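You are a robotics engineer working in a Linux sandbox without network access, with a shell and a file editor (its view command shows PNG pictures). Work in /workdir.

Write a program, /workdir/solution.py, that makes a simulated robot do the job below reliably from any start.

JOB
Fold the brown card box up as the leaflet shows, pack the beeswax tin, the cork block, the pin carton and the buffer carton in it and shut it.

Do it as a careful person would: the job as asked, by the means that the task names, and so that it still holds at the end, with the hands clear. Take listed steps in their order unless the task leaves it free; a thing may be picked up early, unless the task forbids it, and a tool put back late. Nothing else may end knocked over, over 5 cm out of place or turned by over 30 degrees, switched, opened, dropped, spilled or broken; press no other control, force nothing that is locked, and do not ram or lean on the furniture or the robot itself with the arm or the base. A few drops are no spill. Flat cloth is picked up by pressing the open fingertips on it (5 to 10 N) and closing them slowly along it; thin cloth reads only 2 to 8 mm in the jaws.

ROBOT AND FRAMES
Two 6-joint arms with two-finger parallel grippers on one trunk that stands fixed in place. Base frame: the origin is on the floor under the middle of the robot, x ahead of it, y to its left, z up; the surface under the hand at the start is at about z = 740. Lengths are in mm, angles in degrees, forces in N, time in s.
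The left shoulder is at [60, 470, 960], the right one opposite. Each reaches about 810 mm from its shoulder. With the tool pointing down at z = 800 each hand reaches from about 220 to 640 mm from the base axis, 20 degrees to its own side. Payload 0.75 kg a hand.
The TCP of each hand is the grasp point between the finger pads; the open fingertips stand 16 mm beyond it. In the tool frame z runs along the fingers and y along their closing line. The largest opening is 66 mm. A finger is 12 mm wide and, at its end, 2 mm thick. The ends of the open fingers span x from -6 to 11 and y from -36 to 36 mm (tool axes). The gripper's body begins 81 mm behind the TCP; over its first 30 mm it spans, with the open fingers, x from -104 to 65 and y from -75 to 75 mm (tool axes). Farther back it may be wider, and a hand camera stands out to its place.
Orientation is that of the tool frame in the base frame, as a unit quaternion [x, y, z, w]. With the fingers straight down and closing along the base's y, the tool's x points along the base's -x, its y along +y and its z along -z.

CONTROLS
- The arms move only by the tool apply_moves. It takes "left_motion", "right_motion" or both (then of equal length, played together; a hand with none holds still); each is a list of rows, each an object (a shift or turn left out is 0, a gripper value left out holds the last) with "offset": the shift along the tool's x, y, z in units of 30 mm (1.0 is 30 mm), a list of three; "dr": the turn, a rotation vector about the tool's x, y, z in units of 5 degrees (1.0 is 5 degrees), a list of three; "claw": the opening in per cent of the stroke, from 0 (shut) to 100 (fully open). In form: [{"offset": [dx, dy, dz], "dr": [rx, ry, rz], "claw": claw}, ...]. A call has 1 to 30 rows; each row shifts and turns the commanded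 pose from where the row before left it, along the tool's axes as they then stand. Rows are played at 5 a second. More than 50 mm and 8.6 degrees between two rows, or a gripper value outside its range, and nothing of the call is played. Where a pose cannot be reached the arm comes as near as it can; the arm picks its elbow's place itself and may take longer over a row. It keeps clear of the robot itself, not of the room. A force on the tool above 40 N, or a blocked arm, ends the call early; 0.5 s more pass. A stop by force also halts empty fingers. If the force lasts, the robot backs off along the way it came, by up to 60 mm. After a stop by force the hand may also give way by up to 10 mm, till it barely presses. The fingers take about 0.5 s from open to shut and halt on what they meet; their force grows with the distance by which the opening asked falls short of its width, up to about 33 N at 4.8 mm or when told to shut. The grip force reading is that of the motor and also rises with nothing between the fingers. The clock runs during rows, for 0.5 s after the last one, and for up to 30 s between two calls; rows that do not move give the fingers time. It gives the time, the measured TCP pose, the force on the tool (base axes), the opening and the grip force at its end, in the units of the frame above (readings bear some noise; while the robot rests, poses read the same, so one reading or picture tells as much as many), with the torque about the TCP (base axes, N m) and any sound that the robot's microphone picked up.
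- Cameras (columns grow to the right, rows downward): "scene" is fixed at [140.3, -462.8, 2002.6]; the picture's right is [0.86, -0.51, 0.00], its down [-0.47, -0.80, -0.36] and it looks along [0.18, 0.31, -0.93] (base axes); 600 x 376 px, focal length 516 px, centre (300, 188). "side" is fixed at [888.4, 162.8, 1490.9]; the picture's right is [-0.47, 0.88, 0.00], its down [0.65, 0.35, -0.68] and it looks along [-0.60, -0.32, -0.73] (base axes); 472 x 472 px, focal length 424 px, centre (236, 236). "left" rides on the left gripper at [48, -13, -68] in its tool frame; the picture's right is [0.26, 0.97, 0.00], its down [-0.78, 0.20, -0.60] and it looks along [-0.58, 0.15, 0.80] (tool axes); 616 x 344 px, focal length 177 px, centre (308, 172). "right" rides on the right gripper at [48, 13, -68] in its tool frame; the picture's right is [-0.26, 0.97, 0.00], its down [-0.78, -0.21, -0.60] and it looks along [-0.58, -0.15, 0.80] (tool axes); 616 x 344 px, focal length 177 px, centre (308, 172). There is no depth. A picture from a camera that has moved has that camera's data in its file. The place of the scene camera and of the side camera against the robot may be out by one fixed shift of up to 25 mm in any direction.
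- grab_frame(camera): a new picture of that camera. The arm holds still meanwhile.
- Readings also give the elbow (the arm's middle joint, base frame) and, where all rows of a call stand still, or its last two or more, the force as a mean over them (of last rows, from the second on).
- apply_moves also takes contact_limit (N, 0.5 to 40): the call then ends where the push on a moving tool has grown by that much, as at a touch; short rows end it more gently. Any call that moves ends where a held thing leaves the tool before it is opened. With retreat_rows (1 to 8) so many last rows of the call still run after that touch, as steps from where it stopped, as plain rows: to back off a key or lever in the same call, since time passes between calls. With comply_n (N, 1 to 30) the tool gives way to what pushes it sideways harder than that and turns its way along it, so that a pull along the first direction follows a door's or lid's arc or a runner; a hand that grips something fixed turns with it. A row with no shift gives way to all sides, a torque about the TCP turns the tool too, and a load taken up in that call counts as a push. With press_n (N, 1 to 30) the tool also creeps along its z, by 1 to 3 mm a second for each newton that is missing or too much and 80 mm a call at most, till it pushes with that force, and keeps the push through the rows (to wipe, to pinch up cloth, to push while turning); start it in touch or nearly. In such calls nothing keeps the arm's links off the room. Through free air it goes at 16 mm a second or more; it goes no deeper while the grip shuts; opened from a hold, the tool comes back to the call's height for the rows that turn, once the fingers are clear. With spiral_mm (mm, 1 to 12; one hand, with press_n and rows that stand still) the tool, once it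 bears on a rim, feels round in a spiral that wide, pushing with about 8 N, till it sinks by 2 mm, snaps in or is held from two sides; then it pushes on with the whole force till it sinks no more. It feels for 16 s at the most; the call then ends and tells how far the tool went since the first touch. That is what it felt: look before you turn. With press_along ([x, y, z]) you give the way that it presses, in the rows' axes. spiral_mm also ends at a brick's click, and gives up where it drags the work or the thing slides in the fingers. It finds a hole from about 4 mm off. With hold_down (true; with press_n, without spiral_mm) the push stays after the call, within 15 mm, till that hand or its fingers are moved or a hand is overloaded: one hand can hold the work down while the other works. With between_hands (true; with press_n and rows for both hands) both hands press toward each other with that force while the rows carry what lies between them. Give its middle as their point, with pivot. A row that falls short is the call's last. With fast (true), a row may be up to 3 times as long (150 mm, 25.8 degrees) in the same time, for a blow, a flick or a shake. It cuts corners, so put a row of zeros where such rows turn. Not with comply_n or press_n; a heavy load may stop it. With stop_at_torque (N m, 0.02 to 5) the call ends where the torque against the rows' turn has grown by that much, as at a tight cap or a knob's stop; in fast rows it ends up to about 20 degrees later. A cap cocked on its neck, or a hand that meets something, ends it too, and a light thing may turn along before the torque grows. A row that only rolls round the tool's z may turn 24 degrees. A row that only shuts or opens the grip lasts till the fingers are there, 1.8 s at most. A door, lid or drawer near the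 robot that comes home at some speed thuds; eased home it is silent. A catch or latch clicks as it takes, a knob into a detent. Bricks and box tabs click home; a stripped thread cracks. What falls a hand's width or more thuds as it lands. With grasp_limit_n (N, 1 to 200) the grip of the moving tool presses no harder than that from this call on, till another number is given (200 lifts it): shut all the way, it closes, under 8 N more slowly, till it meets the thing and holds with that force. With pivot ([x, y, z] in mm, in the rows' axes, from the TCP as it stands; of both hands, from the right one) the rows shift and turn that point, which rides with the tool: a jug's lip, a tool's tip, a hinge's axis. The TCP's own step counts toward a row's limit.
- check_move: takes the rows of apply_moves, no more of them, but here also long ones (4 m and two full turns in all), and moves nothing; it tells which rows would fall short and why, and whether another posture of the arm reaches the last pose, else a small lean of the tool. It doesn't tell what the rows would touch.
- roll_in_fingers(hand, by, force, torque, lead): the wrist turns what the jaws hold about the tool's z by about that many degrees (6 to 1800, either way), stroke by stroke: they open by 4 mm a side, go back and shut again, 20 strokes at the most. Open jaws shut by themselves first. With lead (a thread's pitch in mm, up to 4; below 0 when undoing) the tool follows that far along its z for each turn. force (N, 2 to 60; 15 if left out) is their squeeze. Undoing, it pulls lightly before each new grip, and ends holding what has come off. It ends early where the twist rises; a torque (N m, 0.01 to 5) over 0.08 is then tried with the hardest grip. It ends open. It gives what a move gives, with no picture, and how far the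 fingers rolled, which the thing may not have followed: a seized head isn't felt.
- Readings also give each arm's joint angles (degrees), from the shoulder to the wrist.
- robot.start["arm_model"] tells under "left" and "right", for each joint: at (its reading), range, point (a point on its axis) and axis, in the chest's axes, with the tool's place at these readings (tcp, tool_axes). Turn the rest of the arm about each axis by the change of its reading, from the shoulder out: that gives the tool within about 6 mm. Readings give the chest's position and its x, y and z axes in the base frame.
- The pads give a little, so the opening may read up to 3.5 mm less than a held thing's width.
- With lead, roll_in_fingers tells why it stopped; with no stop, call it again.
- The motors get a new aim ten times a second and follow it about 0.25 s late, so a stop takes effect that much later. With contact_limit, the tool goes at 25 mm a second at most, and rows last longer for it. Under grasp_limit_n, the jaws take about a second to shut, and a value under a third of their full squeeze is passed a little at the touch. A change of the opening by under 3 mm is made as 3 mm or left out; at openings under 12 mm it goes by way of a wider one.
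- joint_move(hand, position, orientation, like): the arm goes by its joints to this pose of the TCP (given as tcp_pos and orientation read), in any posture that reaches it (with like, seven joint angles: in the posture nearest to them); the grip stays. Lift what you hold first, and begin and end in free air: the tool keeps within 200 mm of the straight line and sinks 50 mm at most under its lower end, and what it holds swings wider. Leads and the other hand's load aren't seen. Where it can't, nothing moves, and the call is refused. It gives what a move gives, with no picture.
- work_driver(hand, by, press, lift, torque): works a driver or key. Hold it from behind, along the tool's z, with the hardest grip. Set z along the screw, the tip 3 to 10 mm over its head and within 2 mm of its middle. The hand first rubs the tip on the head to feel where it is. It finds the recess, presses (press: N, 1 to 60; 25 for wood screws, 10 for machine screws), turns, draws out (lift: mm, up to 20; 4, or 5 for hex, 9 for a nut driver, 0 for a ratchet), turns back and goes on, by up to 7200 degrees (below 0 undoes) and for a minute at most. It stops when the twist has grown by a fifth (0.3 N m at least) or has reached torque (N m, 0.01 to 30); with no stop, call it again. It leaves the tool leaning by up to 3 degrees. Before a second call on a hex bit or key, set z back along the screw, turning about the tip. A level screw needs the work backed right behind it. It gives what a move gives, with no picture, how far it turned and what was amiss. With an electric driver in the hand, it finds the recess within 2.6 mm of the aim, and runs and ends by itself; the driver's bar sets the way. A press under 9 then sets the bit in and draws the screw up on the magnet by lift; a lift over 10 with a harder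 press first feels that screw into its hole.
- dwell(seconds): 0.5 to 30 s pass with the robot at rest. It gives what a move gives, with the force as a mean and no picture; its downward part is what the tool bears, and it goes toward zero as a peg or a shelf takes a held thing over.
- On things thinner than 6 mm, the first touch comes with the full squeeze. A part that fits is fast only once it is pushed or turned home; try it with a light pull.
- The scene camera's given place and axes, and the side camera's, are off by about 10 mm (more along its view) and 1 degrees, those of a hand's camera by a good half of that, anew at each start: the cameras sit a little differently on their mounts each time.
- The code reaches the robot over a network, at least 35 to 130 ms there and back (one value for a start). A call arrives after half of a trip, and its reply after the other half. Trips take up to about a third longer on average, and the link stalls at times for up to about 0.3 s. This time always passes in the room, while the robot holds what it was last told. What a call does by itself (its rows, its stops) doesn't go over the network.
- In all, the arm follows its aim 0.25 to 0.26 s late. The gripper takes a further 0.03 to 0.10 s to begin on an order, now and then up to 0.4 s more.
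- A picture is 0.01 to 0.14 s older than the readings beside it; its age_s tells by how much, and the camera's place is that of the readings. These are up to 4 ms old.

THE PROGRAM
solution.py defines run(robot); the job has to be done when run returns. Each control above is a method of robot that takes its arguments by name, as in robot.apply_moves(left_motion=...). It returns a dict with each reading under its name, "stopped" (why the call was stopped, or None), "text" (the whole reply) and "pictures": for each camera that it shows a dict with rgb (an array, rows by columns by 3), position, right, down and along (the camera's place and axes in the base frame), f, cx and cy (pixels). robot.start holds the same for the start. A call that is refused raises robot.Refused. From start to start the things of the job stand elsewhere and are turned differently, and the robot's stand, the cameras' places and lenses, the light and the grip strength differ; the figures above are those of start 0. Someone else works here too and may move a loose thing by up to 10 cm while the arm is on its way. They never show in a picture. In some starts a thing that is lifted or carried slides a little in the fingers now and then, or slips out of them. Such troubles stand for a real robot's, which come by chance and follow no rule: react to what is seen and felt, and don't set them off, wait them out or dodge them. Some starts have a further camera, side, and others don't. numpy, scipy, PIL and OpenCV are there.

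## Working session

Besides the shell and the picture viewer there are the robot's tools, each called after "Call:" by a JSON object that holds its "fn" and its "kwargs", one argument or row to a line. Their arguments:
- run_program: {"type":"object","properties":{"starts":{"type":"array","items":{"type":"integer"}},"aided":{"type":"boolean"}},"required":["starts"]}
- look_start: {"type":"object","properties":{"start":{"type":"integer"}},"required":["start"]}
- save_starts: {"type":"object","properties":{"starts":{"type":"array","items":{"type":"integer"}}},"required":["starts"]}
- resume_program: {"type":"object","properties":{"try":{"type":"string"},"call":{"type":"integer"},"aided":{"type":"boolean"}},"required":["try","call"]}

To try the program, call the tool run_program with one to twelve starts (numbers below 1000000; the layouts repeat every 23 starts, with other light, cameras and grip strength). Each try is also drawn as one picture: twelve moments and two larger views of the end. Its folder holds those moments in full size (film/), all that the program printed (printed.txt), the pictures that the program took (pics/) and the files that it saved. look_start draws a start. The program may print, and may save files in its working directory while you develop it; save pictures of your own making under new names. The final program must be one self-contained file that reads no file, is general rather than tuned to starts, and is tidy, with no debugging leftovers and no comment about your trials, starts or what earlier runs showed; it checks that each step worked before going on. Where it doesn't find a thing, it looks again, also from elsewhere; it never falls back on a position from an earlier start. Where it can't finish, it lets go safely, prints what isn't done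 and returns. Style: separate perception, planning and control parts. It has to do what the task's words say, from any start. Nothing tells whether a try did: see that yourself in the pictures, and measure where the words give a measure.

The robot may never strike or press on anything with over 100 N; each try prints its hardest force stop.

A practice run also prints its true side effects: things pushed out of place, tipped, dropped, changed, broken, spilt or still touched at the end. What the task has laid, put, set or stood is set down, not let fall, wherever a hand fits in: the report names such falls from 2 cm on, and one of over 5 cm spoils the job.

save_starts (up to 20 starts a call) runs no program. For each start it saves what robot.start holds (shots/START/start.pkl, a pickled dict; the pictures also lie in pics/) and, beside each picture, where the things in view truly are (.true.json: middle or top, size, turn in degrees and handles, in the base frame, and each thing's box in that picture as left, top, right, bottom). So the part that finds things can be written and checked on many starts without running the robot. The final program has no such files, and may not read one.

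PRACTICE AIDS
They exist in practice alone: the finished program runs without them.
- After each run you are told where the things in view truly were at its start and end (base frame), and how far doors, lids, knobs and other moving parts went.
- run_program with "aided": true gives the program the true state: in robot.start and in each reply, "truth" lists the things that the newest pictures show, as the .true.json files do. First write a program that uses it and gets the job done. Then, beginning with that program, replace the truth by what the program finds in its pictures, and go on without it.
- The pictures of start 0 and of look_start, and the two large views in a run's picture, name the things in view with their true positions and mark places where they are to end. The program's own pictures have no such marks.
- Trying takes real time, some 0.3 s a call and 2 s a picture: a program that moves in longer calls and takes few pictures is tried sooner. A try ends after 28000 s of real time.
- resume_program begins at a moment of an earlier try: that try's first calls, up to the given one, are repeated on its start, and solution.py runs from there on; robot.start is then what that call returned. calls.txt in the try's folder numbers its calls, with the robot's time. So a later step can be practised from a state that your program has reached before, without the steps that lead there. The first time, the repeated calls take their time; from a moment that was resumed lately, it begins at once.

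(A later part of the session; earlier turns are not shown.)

View /workdir/runs/095_start48/film.png

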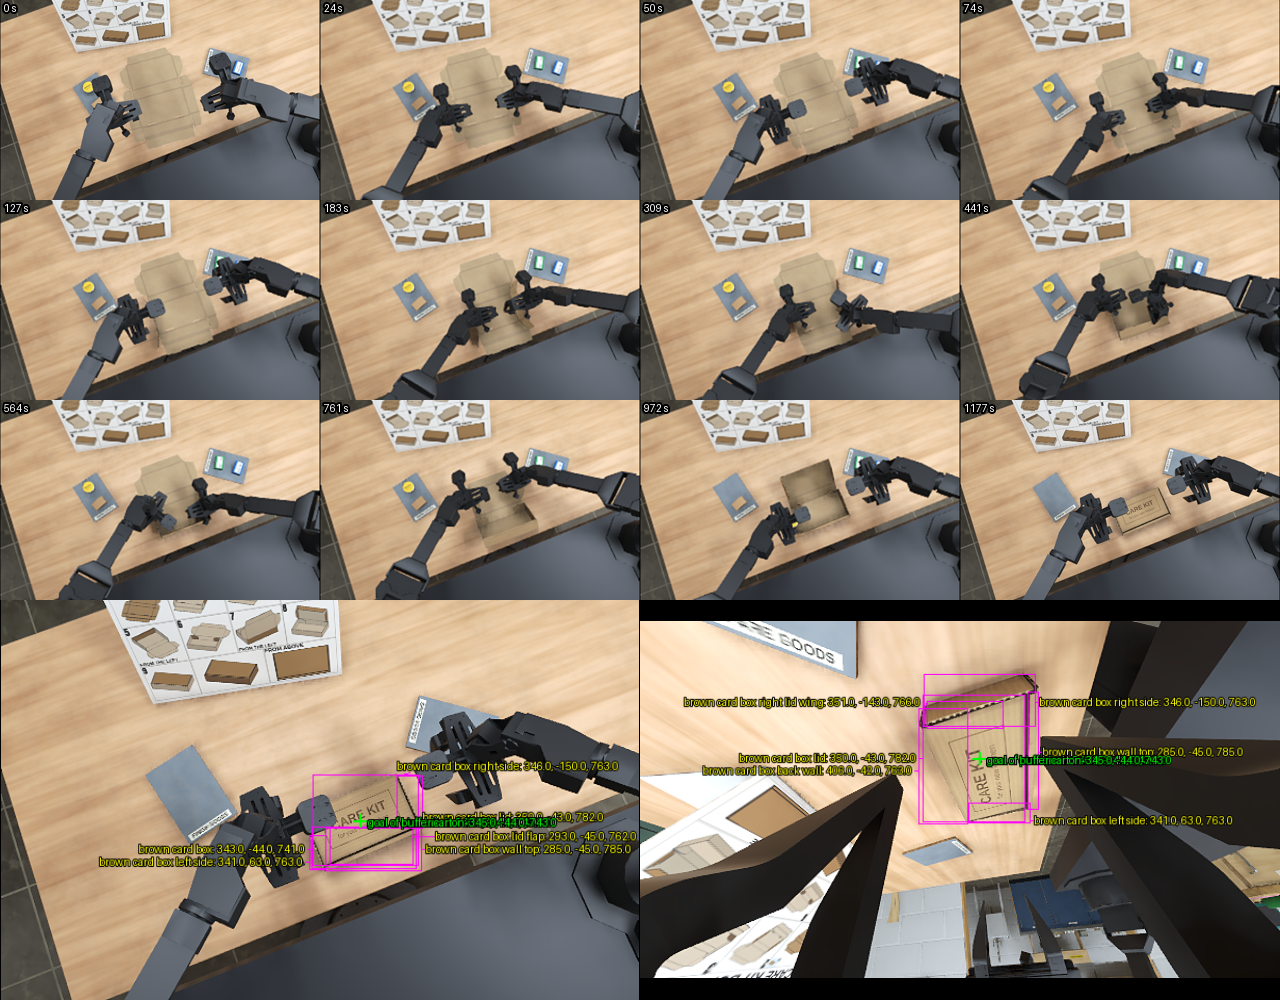

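```bash
cd /workdir && tail -75 runs/095_start48/calls.txt | cut -c1-60 | grep -n grab | head -30; cat > chk.py <<'E'
"""montage of the packed and the shut box of each try of a run"""
import sys,glob,cv2,numpy as np,re
ims=[]
for d in sorted(glob.glob('runs/%s_*'%sys.argv[1])):
    P=sorted(glob.glob(d+'/pics/*.png')); num=lambda p:int(p.split('/')[-1][:3]); cam=lambda p:p.split('_')[-1][:-4]
    # the last lone right-hand picture is the one after the last item was set down
    lone=[i for i,p in enumerate(P) if cam(p)=='right' and i and not (cam(P[i-1])=='left' and num(P[i-1])==num(p)-1)]
    row=[]
    for p in (P[lone[-1]+2],P[-1]):
        im=cv2.imread(p)[0:250,170:450]; cv2.putText(im,d[-2:]+' '+str(num(p)),(3,240),0,0.5,(255,255,255),1); row.append(im)
    ims.append(np.vstack(row))
while len(ims)%5: ims.append(0*ims[0])
cv2.imwrite('v/a.png',np.vstack([np.hstack(ims[i:i+5]) for i in range(0,len(ims),5)]))
E
python3 chk.py 095
```

```text
1:353 1016.0 s grab_frame
2:354 1016.1 s grab_frame
4:356 1020.6 s grab_frame
6:358 1023.6 s grab_frame
13:365 1041.6 s grab_frame
17:369 1047.2 s grab_frame
20:372 1050.7 s grab_frame
21:373 1050.8 s grab_frame
23:375 1055.3 s grab_frame
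25:377 1058.1 s grab_frame
32:384 1074.9 s grab_frame
36:388 1080.4 s grab_frame
39:391 1083.5 s grab_frame
40:392 1083.6 s grab_frame
42:394 1090.2 s grab_frame
43:395 1090.3 s grab_frame
54:406 1114.3 s grab_frame
55:407 1114.4 s grab_frame
67:419 1133.8 s grab_frame
68:420 1133.9 s grab_frame
74:426 1176.4 s grab_frame
75:427 1176.5 s grab_frame
```

View /workdir/v/a.png

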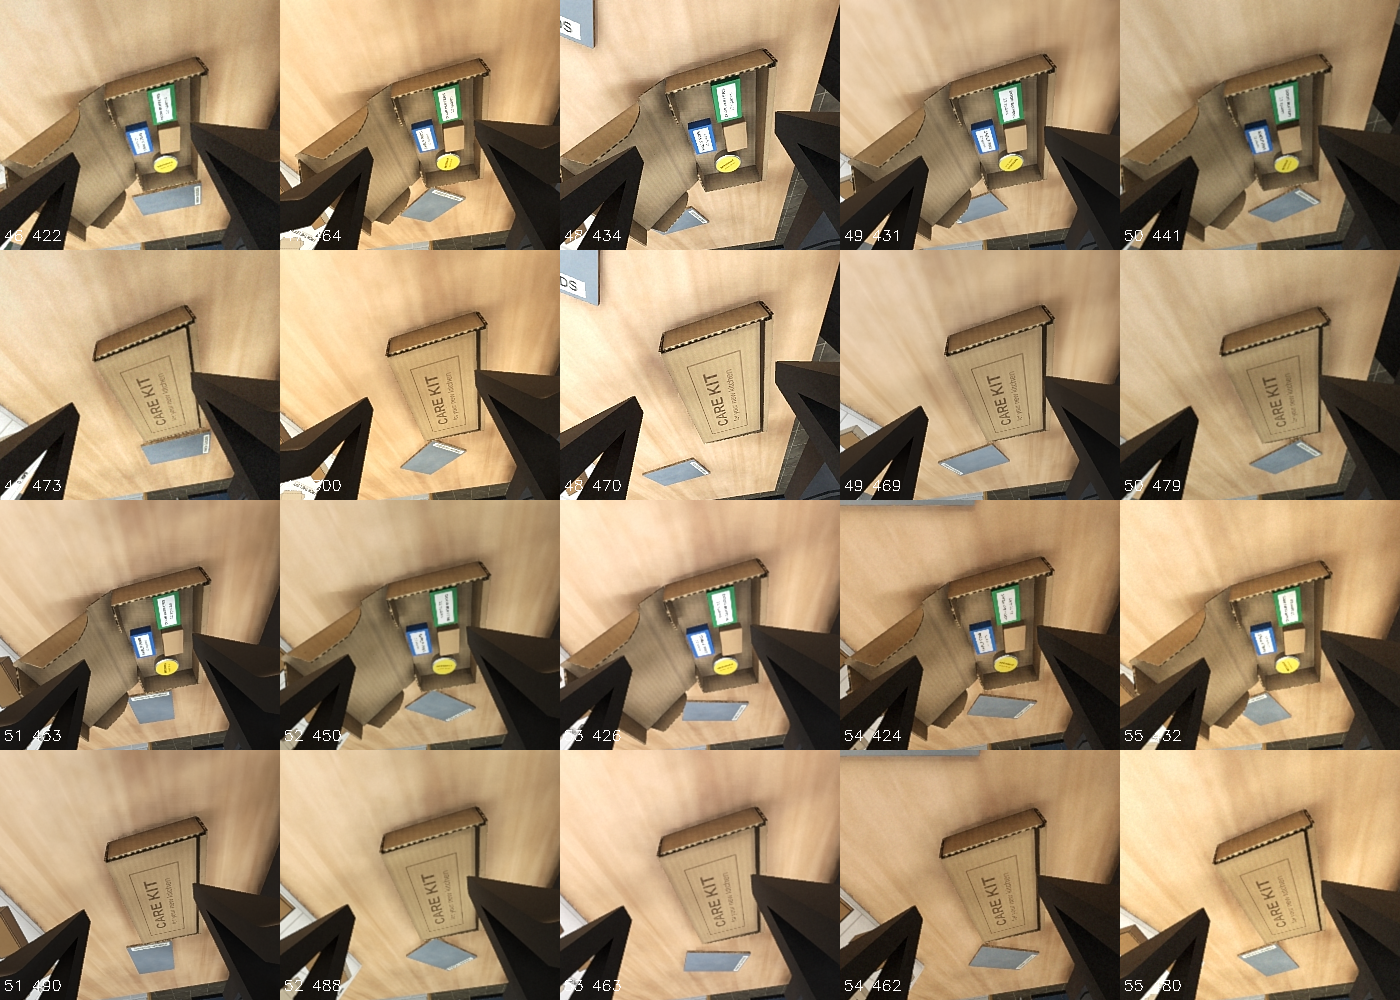

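```bash
cd /workdir && for d in runs/095_* runs/089_*; do echo -n "$d: "; tail -62 $d/calls.txt | awk '{printf "%s", ($4=="grab_frame")?"G":($4=="dwell")?"w":($4=="joint_move")?"j":"."}'; echo; done; sed -n 110,355p src/p5_fold.py
```

```text
runs/095_start46: ....G...G..GG..GG.........GG...........GG.....GG.....GG.w...GG
runs/095_start47: G...G..GG.G.G.....G...G..GG.GG..........GG...........GG.w...GG
runs/095_start48: ...G..GG.G.G......G...G..GG.GG..........GG...........GG.w...GG
runs/095_start49: ...G..GG.G.G.....G...G..GG.GG...........GG...........GG.w...GG
runs/095_start50: .GG.G.G.G.G.....G...G..GG.GG.........GG............GG...w...GG
runs/095_start51: ...G..GG.G.G.....G...G..GG...GG.........GG...........GG.w...GG
runs/095_start52: .G..GG.G.G......G...G..GG.GG.........GG...........GG....w...GG
runs/095_start53: ..G..GG.G.G......G...G..GG.GG.........GG...........GG...w...GG
runs/095_start54: ..G..GG.G.G.....G...G..GG.GG.........GG.............GG..w...GG
runs/095_start55: .G.....G...G..GG...GG...........GG...........GG......GG.w...GG
runs/089_start38: .G..G......G...G..GG...GG...........GG.............GG...w...GG
runs/089_start39: GG.G..G......G...G..GG.GG...........GG............GG....w...GG
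runs/089_start40: ..GG.G.G......G...G..GG.GG...........GG...........GG....w...GG
runs/089_start41: G.G.....G...G..GG...GG...........GG...........GG........w...GG
runs/089_start42: G.G.G.....G...G..GG.GG.........GG.............GG.....GG.w...GG
runs/089_start43: ..G..GG.G.G......G...G..GG.GG..........GG...........GG.w....GG
runs/089_start44: ..jjGG.G.G.........jjGG.G.G..........jjGG.G.G.........jjGG....
runs/089_start45: G.G.G.G.....G...G..GG.GG.........GG...........GG........w...GG
            spots = [spot(hand, place) for place in (self.eyes.place, *way)]
            return [b.pushing(2 * unit(b.tip - a.tip) - newtons * EZ) for a, b in zip(spots, spots[1:])]

        self.approach(both(lambda h: spot(h, self.eyes.place).moved(75 * EZ)))
        self.rig.place(both(lambda h: spot(h, self.eyes.place).moved(14 * EZ)), within=4)
        self.rig.move(both(lambda h: spot(h, self.eyes.place).pushing(-newtons * EZ)), step=4)
        self.rig.move(both(path), step=10, swing=3)
        self.lift(*HANDS)

    def drag(self, way):
        """Hold the box by its sides and draw it over the table through some places."""
        self.eyes.expect({"box": way[-1]}, {}, drift=(5, 5, 3))
        x, slope = (18, self.angle("back wall")) if self.eyes.belief.root == "lid" else (-20, 0)

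        def on_side(hand, place=self.eyes.place):
            point = BACK_HINGE + turn(EY, slope) @ (vec(x, SIGN[hand] * SIDE_Y, 28) - BACK_HINGE)
            return goal_at(place, point, tool(-4, -4 * SIGN[hand], EY))

        self.approach(both(lambda h: on_side(h).opened(30).moved(85 * EZ)))
        self.pinch(both(on_side), 30, 40 * EZ)
        self.rig.move(both(lambda h: [on_side(h, place) for place in way]), step=10, swing=3)
        self.let_go(HANDS, 26, 70 * EZ)

    def fold_up(self, hand, name, x, peak):
        """Fold a panel that lies on the table up and over, with the outer finger."""
        self.eyes.expect(dict.fromkeys(beyond(name), -15) | {name: 0.58 * peak + 2}, unsure=[name])
        rig, arm, holder = self.rig, self.rig[hand], OTHER[hand]
        out, hinge = SIGN[hand] * EY, vec(x, PANELS[name].hinge[1], CARD / 2)
        length = np.abs(PANELS[name].outline[:, 1]).max() - abs(hinge[1])

        def at(angle, radius, lean, force=(0, 0, 0)):
            point = hinge + radius * ray(angle, out) - CARD / 2 * ray(angle + 90, out)
            return self.goal(point, tool(0, -SIGN[hand] * lean, EY), STROKE, force, finger=out)

        def bending(angle, radius):
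            return table(angle, [(0, 0), (10, 110), (45, 150), (160, 170)]) / radius * ray(angle + 90, out)

        def scoop(down, wide):
            """Stand the finger on the table, bring it and the cut edge together and raise that by friction."""
            def on_edge(down, inward):
                return at(0, length, 10, -down * EZ - inward * out)

            def holding(shift, down, outward):
                return spot.moved(self.along(shift * out)).pushing(self.along(outward * out) - down * EZ)

            rig.move({holder: [holding(0, 8, 0), holding(-9, 8, -3)]}, step=3)
            rig.place({hand: on_edge(0, 0).moved(self.along(wide * out + 12 * EZ))}, within=3)
            rig.move({hand: on_edge(down, 0).moved(self.along(wide * out))}, step=3)
            angle = 0
            if arm.tip[2] - arm.goal.tip[2] < 1.8:
                rig.move({hand: [on_edge(down, 0), on_edge(down, 2), on_edge(down, 12)],
                          holder: [holding(-7, 8, 3), holding(2, 8, 4), holding(1, 16, 7)]}, step=3)
                pivot, miss = arm.tip - self.along(length * out), (arm.tip - arm.goal.tip) * [1, 1, 0]
                for start, end in ((0, 24), (24, 40), (40, 50)):
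                    rig.move({hand: [at(a, length, 10, bending(a, length) - 13 * ray(0.8 * a, out)).moved(miss)
                                     for a in sweep(start, end, 4)]}, step=3)
                    level, rise = (arm.tip - pivot) @ self.along(out), (arm.tip - pivot)[2]
                    angle = np.degrees(np.arctan2(rise, level)) if np.hypot(level, rise) > length - 8 else 0
                    if not 0 < angle < 32:
                        break
            rig.move({hand: [at(angle + 10, length + 12, 10), at(25, length + 22, 20)], holder: holding(0, 16, 0)}, step=10)
            return angle > 28

        self.hold_down(holder, x, 39, 16, at(0, length + 8, 10).moved(70 * EZ), splay=27)
        spot = rig[holder].goal
        if self.angle(name) > 14 or any(scoop(*how) for how in ((3, 1.5), (4, 5), (5, 8), (6, 4))):
            radius = length - 9
            rig.move({hand: [at(25, length + 14, 30), at(6, length + 8, 30), at(8, radius, 30)]}, step=6)
            rig.move({hand: [at(a, radius, 30, min(a / 50, 1) * bending(a, radius)) for a in sweep(8, peak, 10)]}, step=6)
            rig.wait(SETTING_TIME)
            rig.move({hand: [at(a, radius, 30) for a in sweep(peak, 70, 20)]}, step=12)
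        self.lift(hand, holder)

    def fold_ear(self, hand, end, peak):
        """Pinch an ear from above and turn it in about its crease."""
        s, name, rest = SIGN[hand], f"{hand} {end} ear", 0.58 * peak + 2
        self.eyes.expect({name: rest}, unsure=[name])
        way = -1 if end == "front" else 1
        root, start = vec(way * 58.3, s * SIDE_Y, CARD / 2), self.angle(name)

        def at(angle, side):
            rot = turn(EX, s * (side - 90)) @ turn(EZ, -s * way * angle)
            return self.goal(root + rot @ vec(way * 37, 0, 27.5), rot @ tool(way * 15, 0, way * EY))

        side = self.angle(hand + " side")
        self.hold_down(OTHER[hand], 5 - 15 * way, 48, 16, at(start, side).opened(40).moved(65 * EZ))
        self.pinch({hand: at(start, side)}, 40, 30 * EZ)
        self.rig.move({hand: [at(a, 87) for a in sweep(start, peak, 12)]})
        self.rig.wait(SETTING_TIME)
        self.rig.move({hand: [at(a, 87) for a in sweep(peak, rest + 7, 12)]})
        self.let_go([hand], 26, 60 * EZ)
        self.lift(OTHER[hand])

    def tip_up(self, way, lean, splay, forth, back):
        """Hold both sides and stand the tray on its front or back, so that the wall there is folded up.

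        The courses forth and back give, by the tray's slope, the x of its hinge on the table.
        """
        hinge = BACK_HINGE if way > 0 else FRONT_HINGE
        start = self.goal(hinge, np.eye(3)).tip[0]
        forth = [(8, start), *forth]

        def at(hand, slope, course, press=0, splay=splay):
            tilt = turn(EX, -SIGN[hand] * splay)
            grip = vec(18 * way, SIGN[hand] * SIDE_Y, CARD / 2) + 21 * tilt @ EZ
            rot = turn(EY, way * slope)
            goal = self.goal(hinge + rot @ (grip - hinge), rot @ tilt @ tool(way * lean, 0, EY), force=-press * EZ)
            return goal.moved((table(slope, course) - start) * EX)

        def rising(hand):
            """The hinge goes clear of the table, whose friction would twist the tray in the fingers."""
            return [at(hand, a, forth).moved(min(a / 4, 3) * EZ) for a in sweep(0, 91, 5)] + [at(hand, 91, forth, 8)]

        self.approach(both(lambda h: at(h, 0, forth).opened(36).moved(85 * EZ)))
        self.pinch(both(lambda h: at(h, 0, forth)), 36, 35 * EZ)
        self.rig.move(both(rising), step=12, swing=4)
        drags = [both(lambda h: at(h, 91, forth, 8).moved(way * drag * EX)) for drag in (24, 18, 12, 6, 0)]
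        self.rig.move(next((d for d in drags if all(self.rig[h].strain(d[h]) < 2.4 for h in HANDS)), drags[-1]), step=6)
        self.rig.wait(SETTING_TIME)
        self.rig.move(both(lambda h: [at(h, a, back) for a in sweep(91, back[0][0], 5)]), swing=4)
        self.rig.move(both(lambda h: self.rig[h].first_easy([at(h, back[0][0], back, splay=s) for s in sweep(-3, splay, 2)])), swing=4)
        self.let_go(HANDS, 30, 70 * EZ)

    def raise_front_wall(self):
        back = [(3, 292), (12, 292), (75, 425)]
        raised = {"box": vec(back[0][1] - FRONT_HINGE[0], *self.eyes.place[1:]), "front wall": 48}
        self.eyes.expect(raised, unsure=["front wall"], drift=(7, 7, 3))
        self.tip_up(-1, 32, 12, [(40, 400), (80, 432)], back)

    def raise_back_wall(self):
        """Leaves the box lying on its lid."""
        back = [(46, 316), (54, 290), (65, 262), (78, 234), (90, 222)]
        raised = {"box": vec(back[0][1] - BACK_HINGE[0], *self.eyes.place[1:]), "back wall": 45}
        self.eyes.expect(raised | {"root": "lid"}, raised, unsure=["back wall"], drift=(7, 7, 3))
        self.tip_up(1, 47, 3, [(20, 380), (46, 305), *back[2:]], back)

    def across_wall(self, point, lean, gap, force=(0, 0, 0), finger=None, aside=10):
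        s = SIGN[LEADING]
        return self.goal(point, turn(EY, -lean) @ tool(0, -aside * s, s * EX), gap, force, finger=finger)

    def bend_wall_top(self):
        """Pinch the inner wall and bend it in. A push down along the wall makes the lower crease give."""
        self.eyes.expect({"front wall": 50, "wall top": 44, "inner wall": 2}, {}, unsure=["front wall"])
        wall, bend = self.angle("front wall"), self.angle("wall top") + self.angle("inner wall")

        def holding(wall, bend, push=0, pull=0, gap=0):
            point = on_inner_wall((wall, bend, 0), 17, -CARD / 2)[0]
            force = -push * ray(180 - wall) - pull * ray(90 - wall)
            return self.across_wall(point, 90 - wall - bend, gap, force, aside=20)

        def behind_edge():
            edge = on_inner_wall((wall, bend, 0), 39.4, 0)[0]
            return self.across_wall(edge - vec(10, 0, 14), -14, STROKE, finger=-EX, aside=20)

        self.hold_down(HELPING, 38, 62, 20, behind_edge().moved(vec(15, 0, 70)), lean=-14, splay=25)
        self.rig.place({LEADING: [behind_edge().moved(vec(6, 0, 35)), behind_edge()]})
        self.rig.move({LEADING: holding(80, bend, gap=STROKE)}, step=8, swing=4)
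        self.take_hold({LEADING: [holding(80, bend, gap=gap) for gap in (50, 35, 20, 0)]})
        course = [(84, 8, 8, 0), (84, 16, 16, 0), (83, 30, 16, 0), (81, 46, 15, 1), (75, 64, 12, 3), (62, 79, 9, 5), (52, 89, 7, 5)]
        self.rig.move({LEADING: [holding(*stage) for stage in course if stage[1] > bend]}, step=6, swing=3)
        self.rig.wait(SETTING_TIME)
        self.rig.move({LEADING: [holding(50, 72), holding(50, 56)]}, swing=4)
        self.let_go([LEADING], 30, 50 * self.along(ray(70)))
        self.lift(LEADING, HELPING, height=110)

    def roll_inner_wall(self):
        """Roll the inner wall over the ears with the inner finger and squeeze it till its tabs click."""
        self.eyes.expect(LATCHED, {"front wall": 53, "wall top": 56, "inner wall": 56}, {"wall top": 55, "inner wall": 15})
        rig, clicks = self.rig, self.rig.clicks
        start = self.angle("front wall"), self.angle("wall top"), self.angle("inner wall")

        def rolling(angles, lean, newtons=0, off=0):
            point, inward = on_inner_wall(angles, 31, off)
            clear = table(angles[0], [(70, 12), (88, 3)])
            gap = (point[0] - (FRONT_HINGE[0] - WALL * cosd(angles[0]) - clear)) / cosd(lean)
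            return self.across_wall(point, lean, np.clip(gap, 0, STROKE), newtons * inward, EX)

        def tucking(x, z, lean=0):
            gap = (x + 63) / cosd(lean) if x > -56 else 0
            return self.across_wall((x, SIGN[LEADING] * 40, z), lean, gap, (4, 0, 0), EX)

        def behind(x, z, lean, gap):
            return self.across_wall((x, SIGN[LEADING] * 40, z), lean, gap, finger=-EX)

        course = [((62, 58, 0), 6, 1), ((74, 70, 2), 11, 2), ((84, 82, 4), 15, 3), ((88, 88, 12), 14, 6),
                  ((89, 90, 36), 8, 6), ((90, 86, 64), 3, 4)]
        path = [rolling(start, 4, off=14), rolling(start, 4)] + [rolling(*s) for s in course if sum(s[0]) > sum(start)]
        if sum(start[1:]) > 85:     # it lies over the ears already, and the outer finger has to raise the wall
            path = [behind(-100, 60, 6, STROKE), behind(-100, 28, 6, STROKE), behind(-65, 36, 14, STROKE),
                    behind(-65, 36, 14, 38), path[-1]]
        self.hold_down(HELPING, 24, 56, 20, path[0].moved(45 * EZ), lean=-10, splay=24)
        rig.place({LEADING: path[0]}, within=4)
        for goal in path[1:]:
            rig.move({LEADING: goal}, step=5)
        rig.move({LEADING: [tucking(-44, 16), tucking(-52, 18), tucking(-58, 19, 8)]}, step=4, swing=3, rest=2)
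        for lean in (-15, 10, -18, 12, *4 * (-20, 14), -22):
            if rig.clicks < clicks + 2:
                rig.move({LEADING: tucking(-58, 20, lean)}, swing=3, rest=2)
        self.let_go([LEADING], 40, 8 * EZ)
        rig.move({LEADING: self.across_wall((-58, SIGN[LEADING] * 40, 45), 0, 40)})
        self.lift(LEADING, HELPING, height=110)

    def set_on_base(self):
        """Press the tray down on its base, so that the lid rises off the table."""
        self.eyes.expect({"root": "base"}, {}, drift=(8, 8, 4))
        hand = "left" if self.eyes.place[1] > 0 else "right"
        s, start = SIGN[hand], self.angle("back wall")

        def at(slope, off, push=0):
            point = BACK_HINGE + s * 30 * EY + 62 * ray(180 - slope) + off * ray(90 - slope)
            return self.goal(point, tool(-18 - slope / 3, -15 * s, EY), force=-push * EZ)

        self.approach({hand: at(start, 20).moved(90 * ray(55))})
        self.rig.move({hand: at(start, 12)})
        self.rig.move({hand: [at(a, 1.5) for a in sweep(start, 0, 5)] + [at(0, 1.5, 4)]}, step=5)
        self.lift(hand)

    def fold_flap(self):
        """Raise the lid till its flap can be pinched, and turn the flap in."""
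        self.eyes.expect({"flap": 62}, unsure=["flap"])
        rig, s, start = self.rig, SIGN[LEADING], self.angle("back wall")
        hinge, peak = BACK_HINGE + s * 50 * EY, 106

        def along_flap(slope):
            return turn(EY, 90 - slope) @ tool(0, -15 * s, s * EX)

        def behind(slope, radius, off, gap=STROKE):
            point = hinge + radius * ray(slope) + off * ray(slope - 90)
            return self.goal(point, along_flap(table(slope, [(start, 90), (72, 73)])), gap, finger=EX)

        def holding(slope, flap):
            point = hinge + (WALL + LID) * ray(slope) + 8 * ray(slope + flap)
            return self.goal(point, along_flap(slope + flap))

        def edge(x, z):
            return behind(start, WALL + LID + FLAP, 0).moved(vec(x, 0, z))

        self.hold_down(HELPING, -58, 62, 12, edge(0, 45), lean=-4, splay=15, height=47.7)
        rig.place({LEADING: [edge(18, 20), edge(18, -30)]}, within=6)
        rig.move({LEADING: [behind(a, 164, 2) for a in sweep(start, 72, 6)]}, step=12)
        self.take_hold({LEADING: [behind(72, 164, 2, gap) for gap in (50, 35, 20, 4)] + [behind(72, 164, 0, 0)]})
        rig.move({LEADING: [holding(table(a, [(0, 72), (70, start)]), a) for a in sweep(0, peak, 8)]}, swing=4)
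        rig.wait(SETTING_TIME)
        rig.move({LEADING: [holding(start, a) for a in sweep(peak, 65, 10)]})
        self.let_go([LEADING], 30, 60 * self.along(ray(start + 65)))
        self.lift(HELPING)
```

```bash
cd /workdir && python3 - <<'E'
import glob,cv2,numpy as np
rows=[]
for d,k in (('095_start46',8),('095_start55',8),('089_start42',8),('095_start48',6)):
    P=sorted(glob.glob('runs/%s/pics/*.png'%d))[-k:][:4]
    rows.append(np.hstack([cv2.imread(p)[0:260,130:490] for p in P]))
cv2.imwrite('v/a.png',np.vstack(rows))
E
```

```text
(no output)
```

View /workdir/v/a.png

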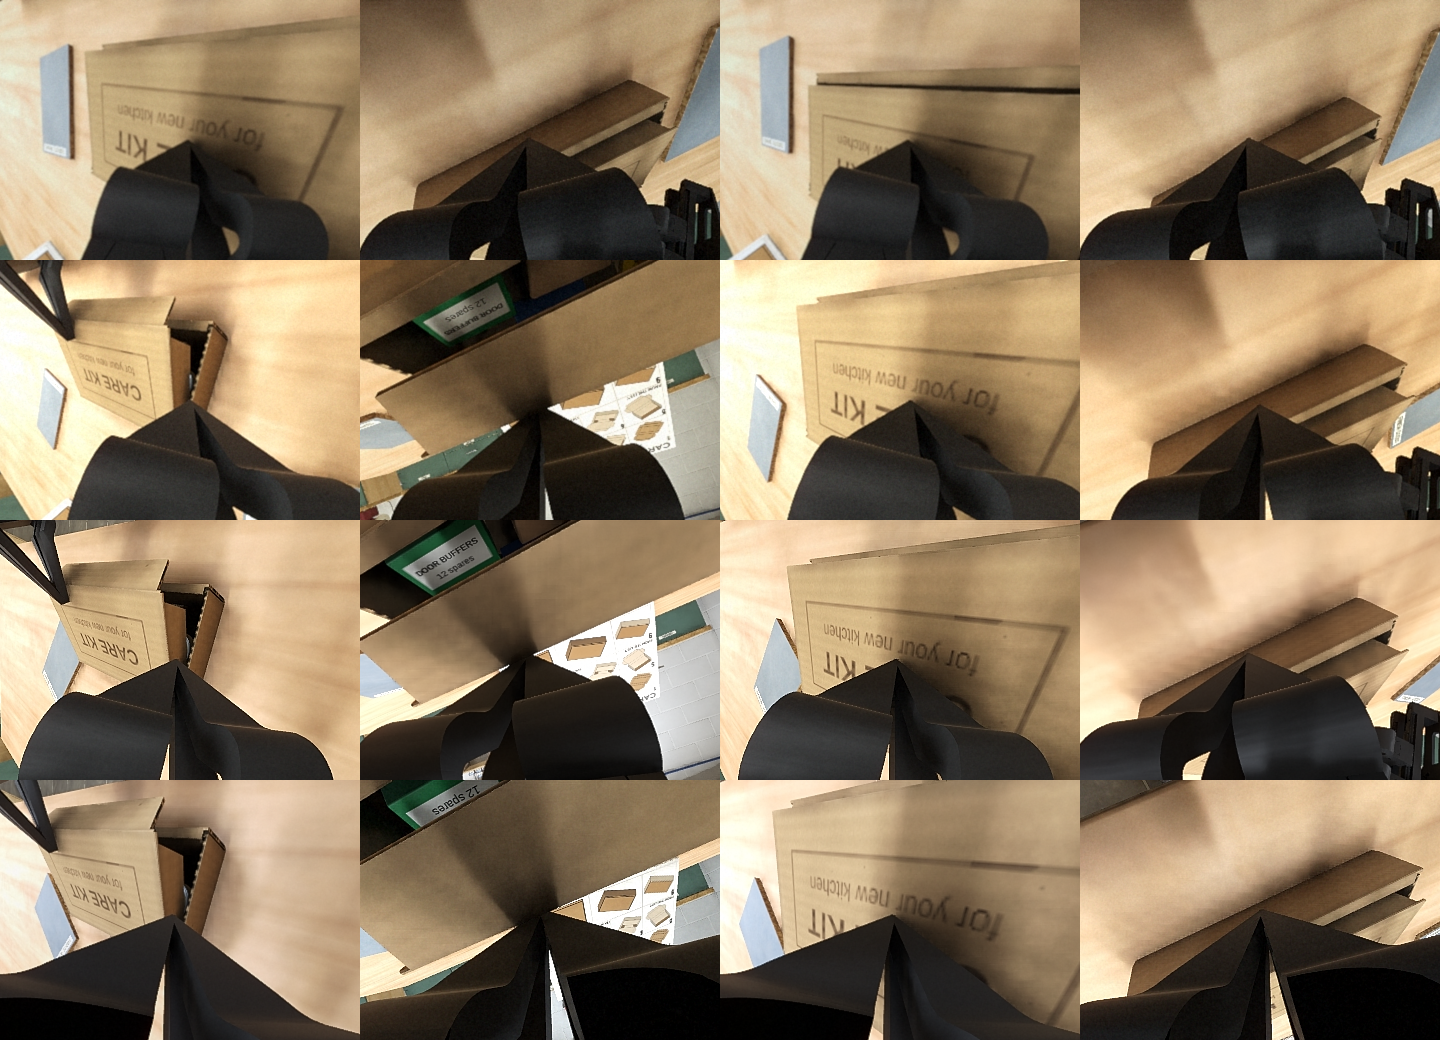

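```bash
cd /workdir && ./R "" && cat solution.py
```

```text
import sys; sys.path.insert(0,'/workdir')
from dv import *

def run(robot): develop(robot,)
```

Call:
{"fn": "run_program", "kwargs": {
  "starts": [46,55,42],
  "aided": true
}}

```text
start 46: the program ran to its end; ended at 1158 s after 418 calls; force stops 0; side effects: none; picture: runs/096_start46/film.png
truly, at the start (base frame, mm): brown card box middle [328.0, -99.0, 741.0], turned -83.0 degrees; beeswax tin middle [407.0, 185.0, 758.0], turned -88.0 degrees; brown card box inside top [329.0, -99.0, 743.0], turned -83.0 degrees; cork block middle [324.0, 183.0, 758.0], turned -80.0 degrees; pin carton middle [322.0, -381.0, 758.0], turned 95.0 degrees; buffer carton middle [404.0, -366.0, 758.0], turned 106.0 degrees; brown card box right side middle [342.0, -226.0, 741.0], turned to 0.0 degrees (shut 90.0, open 0.0); brown card box right back ear middle [424.0, -216.0, 741.0], turned to 0.0 degrees (shut 90.0, open 0.0); brown card box right front ear middle [257.0, -236.0, 741.0], turned to -0.0 degrees (shut 90.0, open 0.0); brown card box left side middle [313.0, 29.0, 741.0], turned to 0.0 degrees (shut 90.0, open 0.0); brown card box left back ear middle [395.0, 38.0, 741.0], turned to 0.0 degrees (shut 90.0, open 0.0); spare goods board middle [369.0, -373.0, 744.0], turned 100.0 degrees; finish goods board middle [359.0, 184.0, 744.0], turned -88.0 degrees; brown card box back wall middle [410.0, -89.0, 741.0], turned to -0.0 degrees (shut 90.0, open 0.0); brown card box front wall middle [245.0, -108.0, 741.0], turned to -0.0 degrees (shut 90.0, open 0.0); brown card box right lid wing middle [504.0, -197.0, 741.0], turned to 0.0 degrees (shut 90.0, open 0.0)
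truly, at the end (base frame, mm): brown card box middle [356.0, -56.0, 741.0], turned -86.0 degrees; beeswax tin middle [354.0, 13.0, 752.0], turned -166.0 degrees; brown card box inside top [357.0, -56.0, 743.0], turned -86.0 degrees; cork block middle [341.0, -51.0, 752.0], turned -90.0 degrees; pin carton middle [392.0, -60.0, 752.0], turned 94.0 degrees; buffer carton middle [350.0, -118.0, 752.0], turned 93.0 degrees; brown card box right lid wing middle [367.0, -155.0, 766.0], turned to 99.2 degrees (shut 90.0, open 0.0); brown card box right side middle [363.0, -162.0, 763.0], turned to 89.7 degrees (shut 90.0, open 0.0); brown card box left lid wing middle [354.0, 44.0, 766.0], turned to 98.6 degrees (shut 90.0, open 0.0); brown card box left side middle [349.0, 51.0, 763.0], turned to 89.7 degrees (shut 90.0, open 0.0); brown card box left back ear middle [409.0, 30.0, 763.0], turned to 89.3 degrees (shut 90.0, open 0.0); brown card box right back ear middle [419.0, -134.0, 763.0], turned to 89.3 degrees (shut 90.0, open 0.0); brown card box right front ear middle [303.0, -139.0, 763.0], turned to 89.5 degrees (shut 90.0, open 0.0); brown card box left front ear middle [292.0, 20.0, 763.0], turned to 89.5 degrees (shut 90.0, open 0.0); brown card box lid middle [363.0, -55.0, 782.0], turned to 95.5 degrees (shut 90.0, open 0.0); finish goods board middle [359.0, 184.0, 744.0], turned -88.0 degrees
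truly, parts that move: brown card box right side turns from 90 (shut) to 0 (open) degrees: 0 at the start, 0 to 148.8 on the way, 89.7 at the end; brown card box right back ear turns from 90 (shut) to 0 (open) degrees: 0 at the start, -38.2 to 145.6 on the way, 89.3 at the end; brown card box right front ear turns from 90 (shut) to 0 (open) degrees: -0 at the start, -38.3 to 145.2 on the way, 89.5 at the end; brown card box left side turns from 90 (shut) to 0 (open) degrees: 0 at the start, 0 to 148 on the way, 89.7 at the end; brown card box left back ear turns from 90 (shut) to 0 (open) degrees: 0 at the start, -34.6 to 145.7 on the way, 89.3 at the end; brown card box back wall turns from 90 (shut) to 0 (open) degrees: -0 at the start, -0.2 to 91.9 on the way, 87.3 at the end; brown card box front wall turns from 90 (shut) to 0 (open) degrees: -0 at the start, -0 to 90.7 on the way, 89.3 at the end; brown card box right lid wing turns from 90 (shut) to 0 (open) degrees: 0 at the start, 0 to 166.4 on the way, 99.2 at the end

start 55: the program ran to its end; ended at 1203 s after 421 calls; force stops 0; side effects: none; picture: runs/096_start55/film.png
truly, at the start (base frame, mm): brown card box middle [337.0, -117.0, 741.0], turned -81.0 degrees; beeswax tin middle [430.0, 264.0, 758.0], turned 15.0 degrees; brown card box inside top [338.0, -117.0, 743.0], turned -81.0 degrees; cork block middle [452.0, 184.0, 758.0], turned 23.0 degrees; pin carton middle [533.0, -396.0, 758.0], turned -109.0 degrees; buffer carton middle [452.0, -377.0, 758.0], turned -98.0 degrees; brown card box left side middle [316.0, 9.0, 741.0], turned to 0.0 degrees (shut 90.0, open 0.0); brown card box left back ear middle [398.0, 22.0, 741.0], turned to 0.0 degrees (shut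 90.0, open 0.0); brown card box left front ear middle [232.0, -5.0, 741.0], turned to -0.0 degrees (shut 90.0, open 0.0); brown card box left lid wing middle [480.0, 25.0, 741.0], turned to 0.0 degrees (shut 90.0, open 0.0); brown card box right side middle [357.0, -244.0, 741.0], turned to 0.0 degrees (shut 90.0, open 0.0); brown card box right back ear middle [439.0, -230.0, 741.0], turned to 0.0 degrees (shut 90.0, open 0.0); brown card box right front ear middle [273.0, -258.0, 741.0], turned to -0.0 degrees (shut 90.0, open 0.0); finish goods board middle [443.0, 218.0, 744.0], turned 15.0 degrees; brown card box back wall middle [419.0, -104.0, 741.0], turned to -0.0 degrees (shut 90.0, open 0.0); spare goods board middle [486.0, -385.0, 744.0], turned -104.0 degrees
truly, at the end (base frame, mm): brown card box middle [344.0, -56.0, 741.0], turned -87.0 degrees; beeswax tin middle [341.0, 9.0, 752.0], turned -75.0 degrees; brown card box inside top [346.0, -56.0, 743.0], turned -87.0 degrees; cork block middle [329.0, -49.0, 752.0], turned -88.0 degrees; pin carton middle [380.0, -62.0, 752.0], turned -89.0 degrees; buffer carton middle [335.0, -118.0, 752.0], turned -88.0 degrees; brown card box right lid wing middle [353.0, -156.0, 770.0], turned to 96.7 degrees (shut 90.0, open 0.0); brown card box left lid wing middle [344.0, 44.0, 770.0], turned to 96.2 degrees (shut 90.0, open 0.0); brown card box right side middle [349.0, -163.0, 763.0], turned to 89.0 degrees (shut 90.0, open 0.0); brown card box left side middle [339.0, 50.0, 763.0], turned to 89.0 degrees (shut 90.0, open 0.0); brown card box left back ear middle [399.0, 29.0, 763.0], turned to 89.3 degrees (shut 90.0, open 0.0); brown card box right back ear middle [406.0, -136.0, 763.0], turned to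 89.3 degrees (shut 90.0, open 0.0); brown card box right front ear middle [289.0, -139.0, 763.0], turned to 89.5 degrees (shut 90.0, open 0.0); brown card box left front ear middle [282.0, 21.0, 763.0], turned to 89.5 degrees (shut 90.0, open 0.0); brown card box lid middle [351.0, -56.0, 786.0], turned to 91.9 degrees (shut 90.0, open 0.0); brown card box wall top middle [286.0, -59.0, 785.0], turned to 84.8 degrees (shut 90.0, open 0.0)
truly, parts that move: brown card box left side turns from 90 (shut) to 0 (open) degrees: 0 at the start, 0 to 151.7 on the way, 89 at the end; brown card box left back ear turns from 90 (shut) to 0 (open) degrees: 0 at the start, -49.5 to 146.6 on the way, 89.3 at the end; brown card box left front ear turns from 90 (shut) to 0 (open) degrees: -0 at the start, -49.6 to 145.5 on the way, 89.5 at the end; brown card box left lid wing turns from 90 (shut) to 0 (open) degrees: 0 at the start, 0 to 161.5 on the way, 96.2 at the end; brown card box right side turns from 90 (shut) to 0 (open) degrees: 0 at the start, 0 to 146.6 on the way, 89 at the end; brown card box right back ear turns from 90 (shut) to 0 (open) degrees: 0 at the start, -28 to 146.7 on the way, 89.3 at the end; brown card box right front ear turns from 90 (shut) to 0 (open) degrees: -0 at the start, -28.1 to 146.2 on the way, 89.5 at the end; brown card box back wall turns from 90 (shut) to 0 (open) degrees: -0 at the start, -0.2 to 91.8 on the way, 87 at the end

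start 42: the program ran to its end; ended at 1180 s after 430 calls; force stops 0; side effects: none; picture: runs/096_start42/film.png
truly, at the start (base frame, mm): brown card box middle [401.0, 5.0, 741.0], turned -92.0 degrees; beeswax tin middle [466.0, 331.0, 758.0], turned 50.0 degrees; brown card box inside top [403.0, 5.0, 743.0], turned -92.0 degrees; cork block middle [530.0, 278.0, 758.0], turned 58.0 degrees; pin carton middle [435.0, -262.0, 758.0], turned 54.0 degrees; buffer carton middle [506.0, -305.0, 758.0], turned 65.0 degrees; brown card box left side middle [406.0, 133.0, 741.0], turned to 0.0 degrees (shut 90.0, open 0.0); brown card box left back ear middle [489.0, 130.0, 741.0], turned to 0.0 degrees (shut 90.0, open 0.0); finish goods board middle [503.0, 301.0, 744.0], turned 50.0 degrees; brown card box left front ear middle [321.0, 136.0, 741.0], turned to -0.0 degrees (shut 90.0, open 0.0); brown card box right front ear middle [311.0, -120.0, 741.0], turned to -0.0 degrees (shut 90.0, open 0.0); brown card box left lid wing middle [569.0, 117.0, 741.0], turned to 0.0 degrees (shut 90.0, open 0.0); brown card box right side middle [397.0, -123.0, 741.0], turned to 0.0 degrees (shut 90.0, open 0.0); brown card box back wall middle [484.0, 2.0, 741.0], turned to -0.0 degrees (shut 90.0, open 0.0); brown card box front wall middle [318.0, 8.0, 741.0], turned to -0.0 degrees (shut 90.0, open 0.0); brown card box right back ear middle [479.0, -126.0, 741.0], turned to 0.0 degrees (shut 90.0, open 0.0)
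truly, at the end (base frame, mm): brown card box middle [363.0, -20.0, 741.0], turned -89.0 degrees; beeswax tin middle [363.0, 46.0, 752.0], turned -49.0 degrees; brown card box inside top [365.0, -20.0, 743.0], turned -89.0 degrees; cork block middle [349.0, -13.0, 752.0], turned -93.0 degrees; pin carton middle [399.0, -27.0, 752.0], turned 91.0 degrees; brown card box right lid wing middle [371.0, -121.0, 766.0], turned to 96.3 degrees (shut 90.0, open 0.0); brown card box right side middle [366.0, -127.0, 763.0], turned to 89.7 degrees (shut 90.0, open 0.0); brown card box left lid wing middle [366.0, 79.0, 766.0], turned to 99.3 degrees (shut 90.0, open 0.0); brown card box left side middle [361.0, 86.0, 763.0], turned to 89.7 degrees (shut 90.0, open 0.0); brown card box left back ear middle [420.0, 63.0, 763.0], turned to 89.3 degrees (shut 90.0, open 0.0); brown card box right front ear middle [307.0, -101.0, 763.0], turned to 89.5 degrees (shut 90.0, open 0.0); brown card box left front ear middle [303.0, 58.0, 763.0], turned to 89.5 degrees (shut 90.0, open 0.0); brown card box lid middle [370.0, -20.0, 782.0], turned to 95.6 degrees (shut 90.0, open 0.0); brown card box wall top middle [305.0, -22.0, 785.0], turned to 86.7 degrees (shut 90.0, open 0.0); brown card box back wall middle [426.0, -19.0, 763.0], turned to 87.3 degrees (shut 90.0, open 0.0); brown card box inner wall middle [309.0, -21.0, 764.0], turned to 92.3 degrees (shut 90.0, open 0.0)
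truly, parts that move: brown card box left side turns from 90 (shut) to 0 (open) degrees: 0 at the start, 0 to 148.5 on the way, 89.7 at the end; brown card box left back ear turns from 90 (shut) to 0 (open) degrees: 0 at the start, -36.9 to 145.1 on the way, 89.3 at the end; brown card box left front ear turns from 90 (shut) to 0 (open) degrees: -0 at the start, -36.9 to 145.8 on the way, 89.5 at the end; brown card box right front ear turns from 90 (shut) to 0 (open) degrees: -0 at the start, -28 to 145.4 on the way, 89.5 at the end; brown card box left lid wing turns from 90 (shut) to 0 (open) degrees: 0 at the start, 0 to 167.1 on the way, 99.3 at the end; brown card box right side turns from 90 (shut) to 0 (open) degrees: 0 at the start, 0 to 146.5 on the way, 89.7 at the end; brown card box back wall turns from 90 (shut) to 0 (open) degrees: -0 at the start, -0.2 to 91.8 on the way, 87.3 at the end; brown card box front wall turns from 90 (shut) to 0 (open) degrees: -0 at the start, -0 to 90.7 on the way, 89.3 at the end
```

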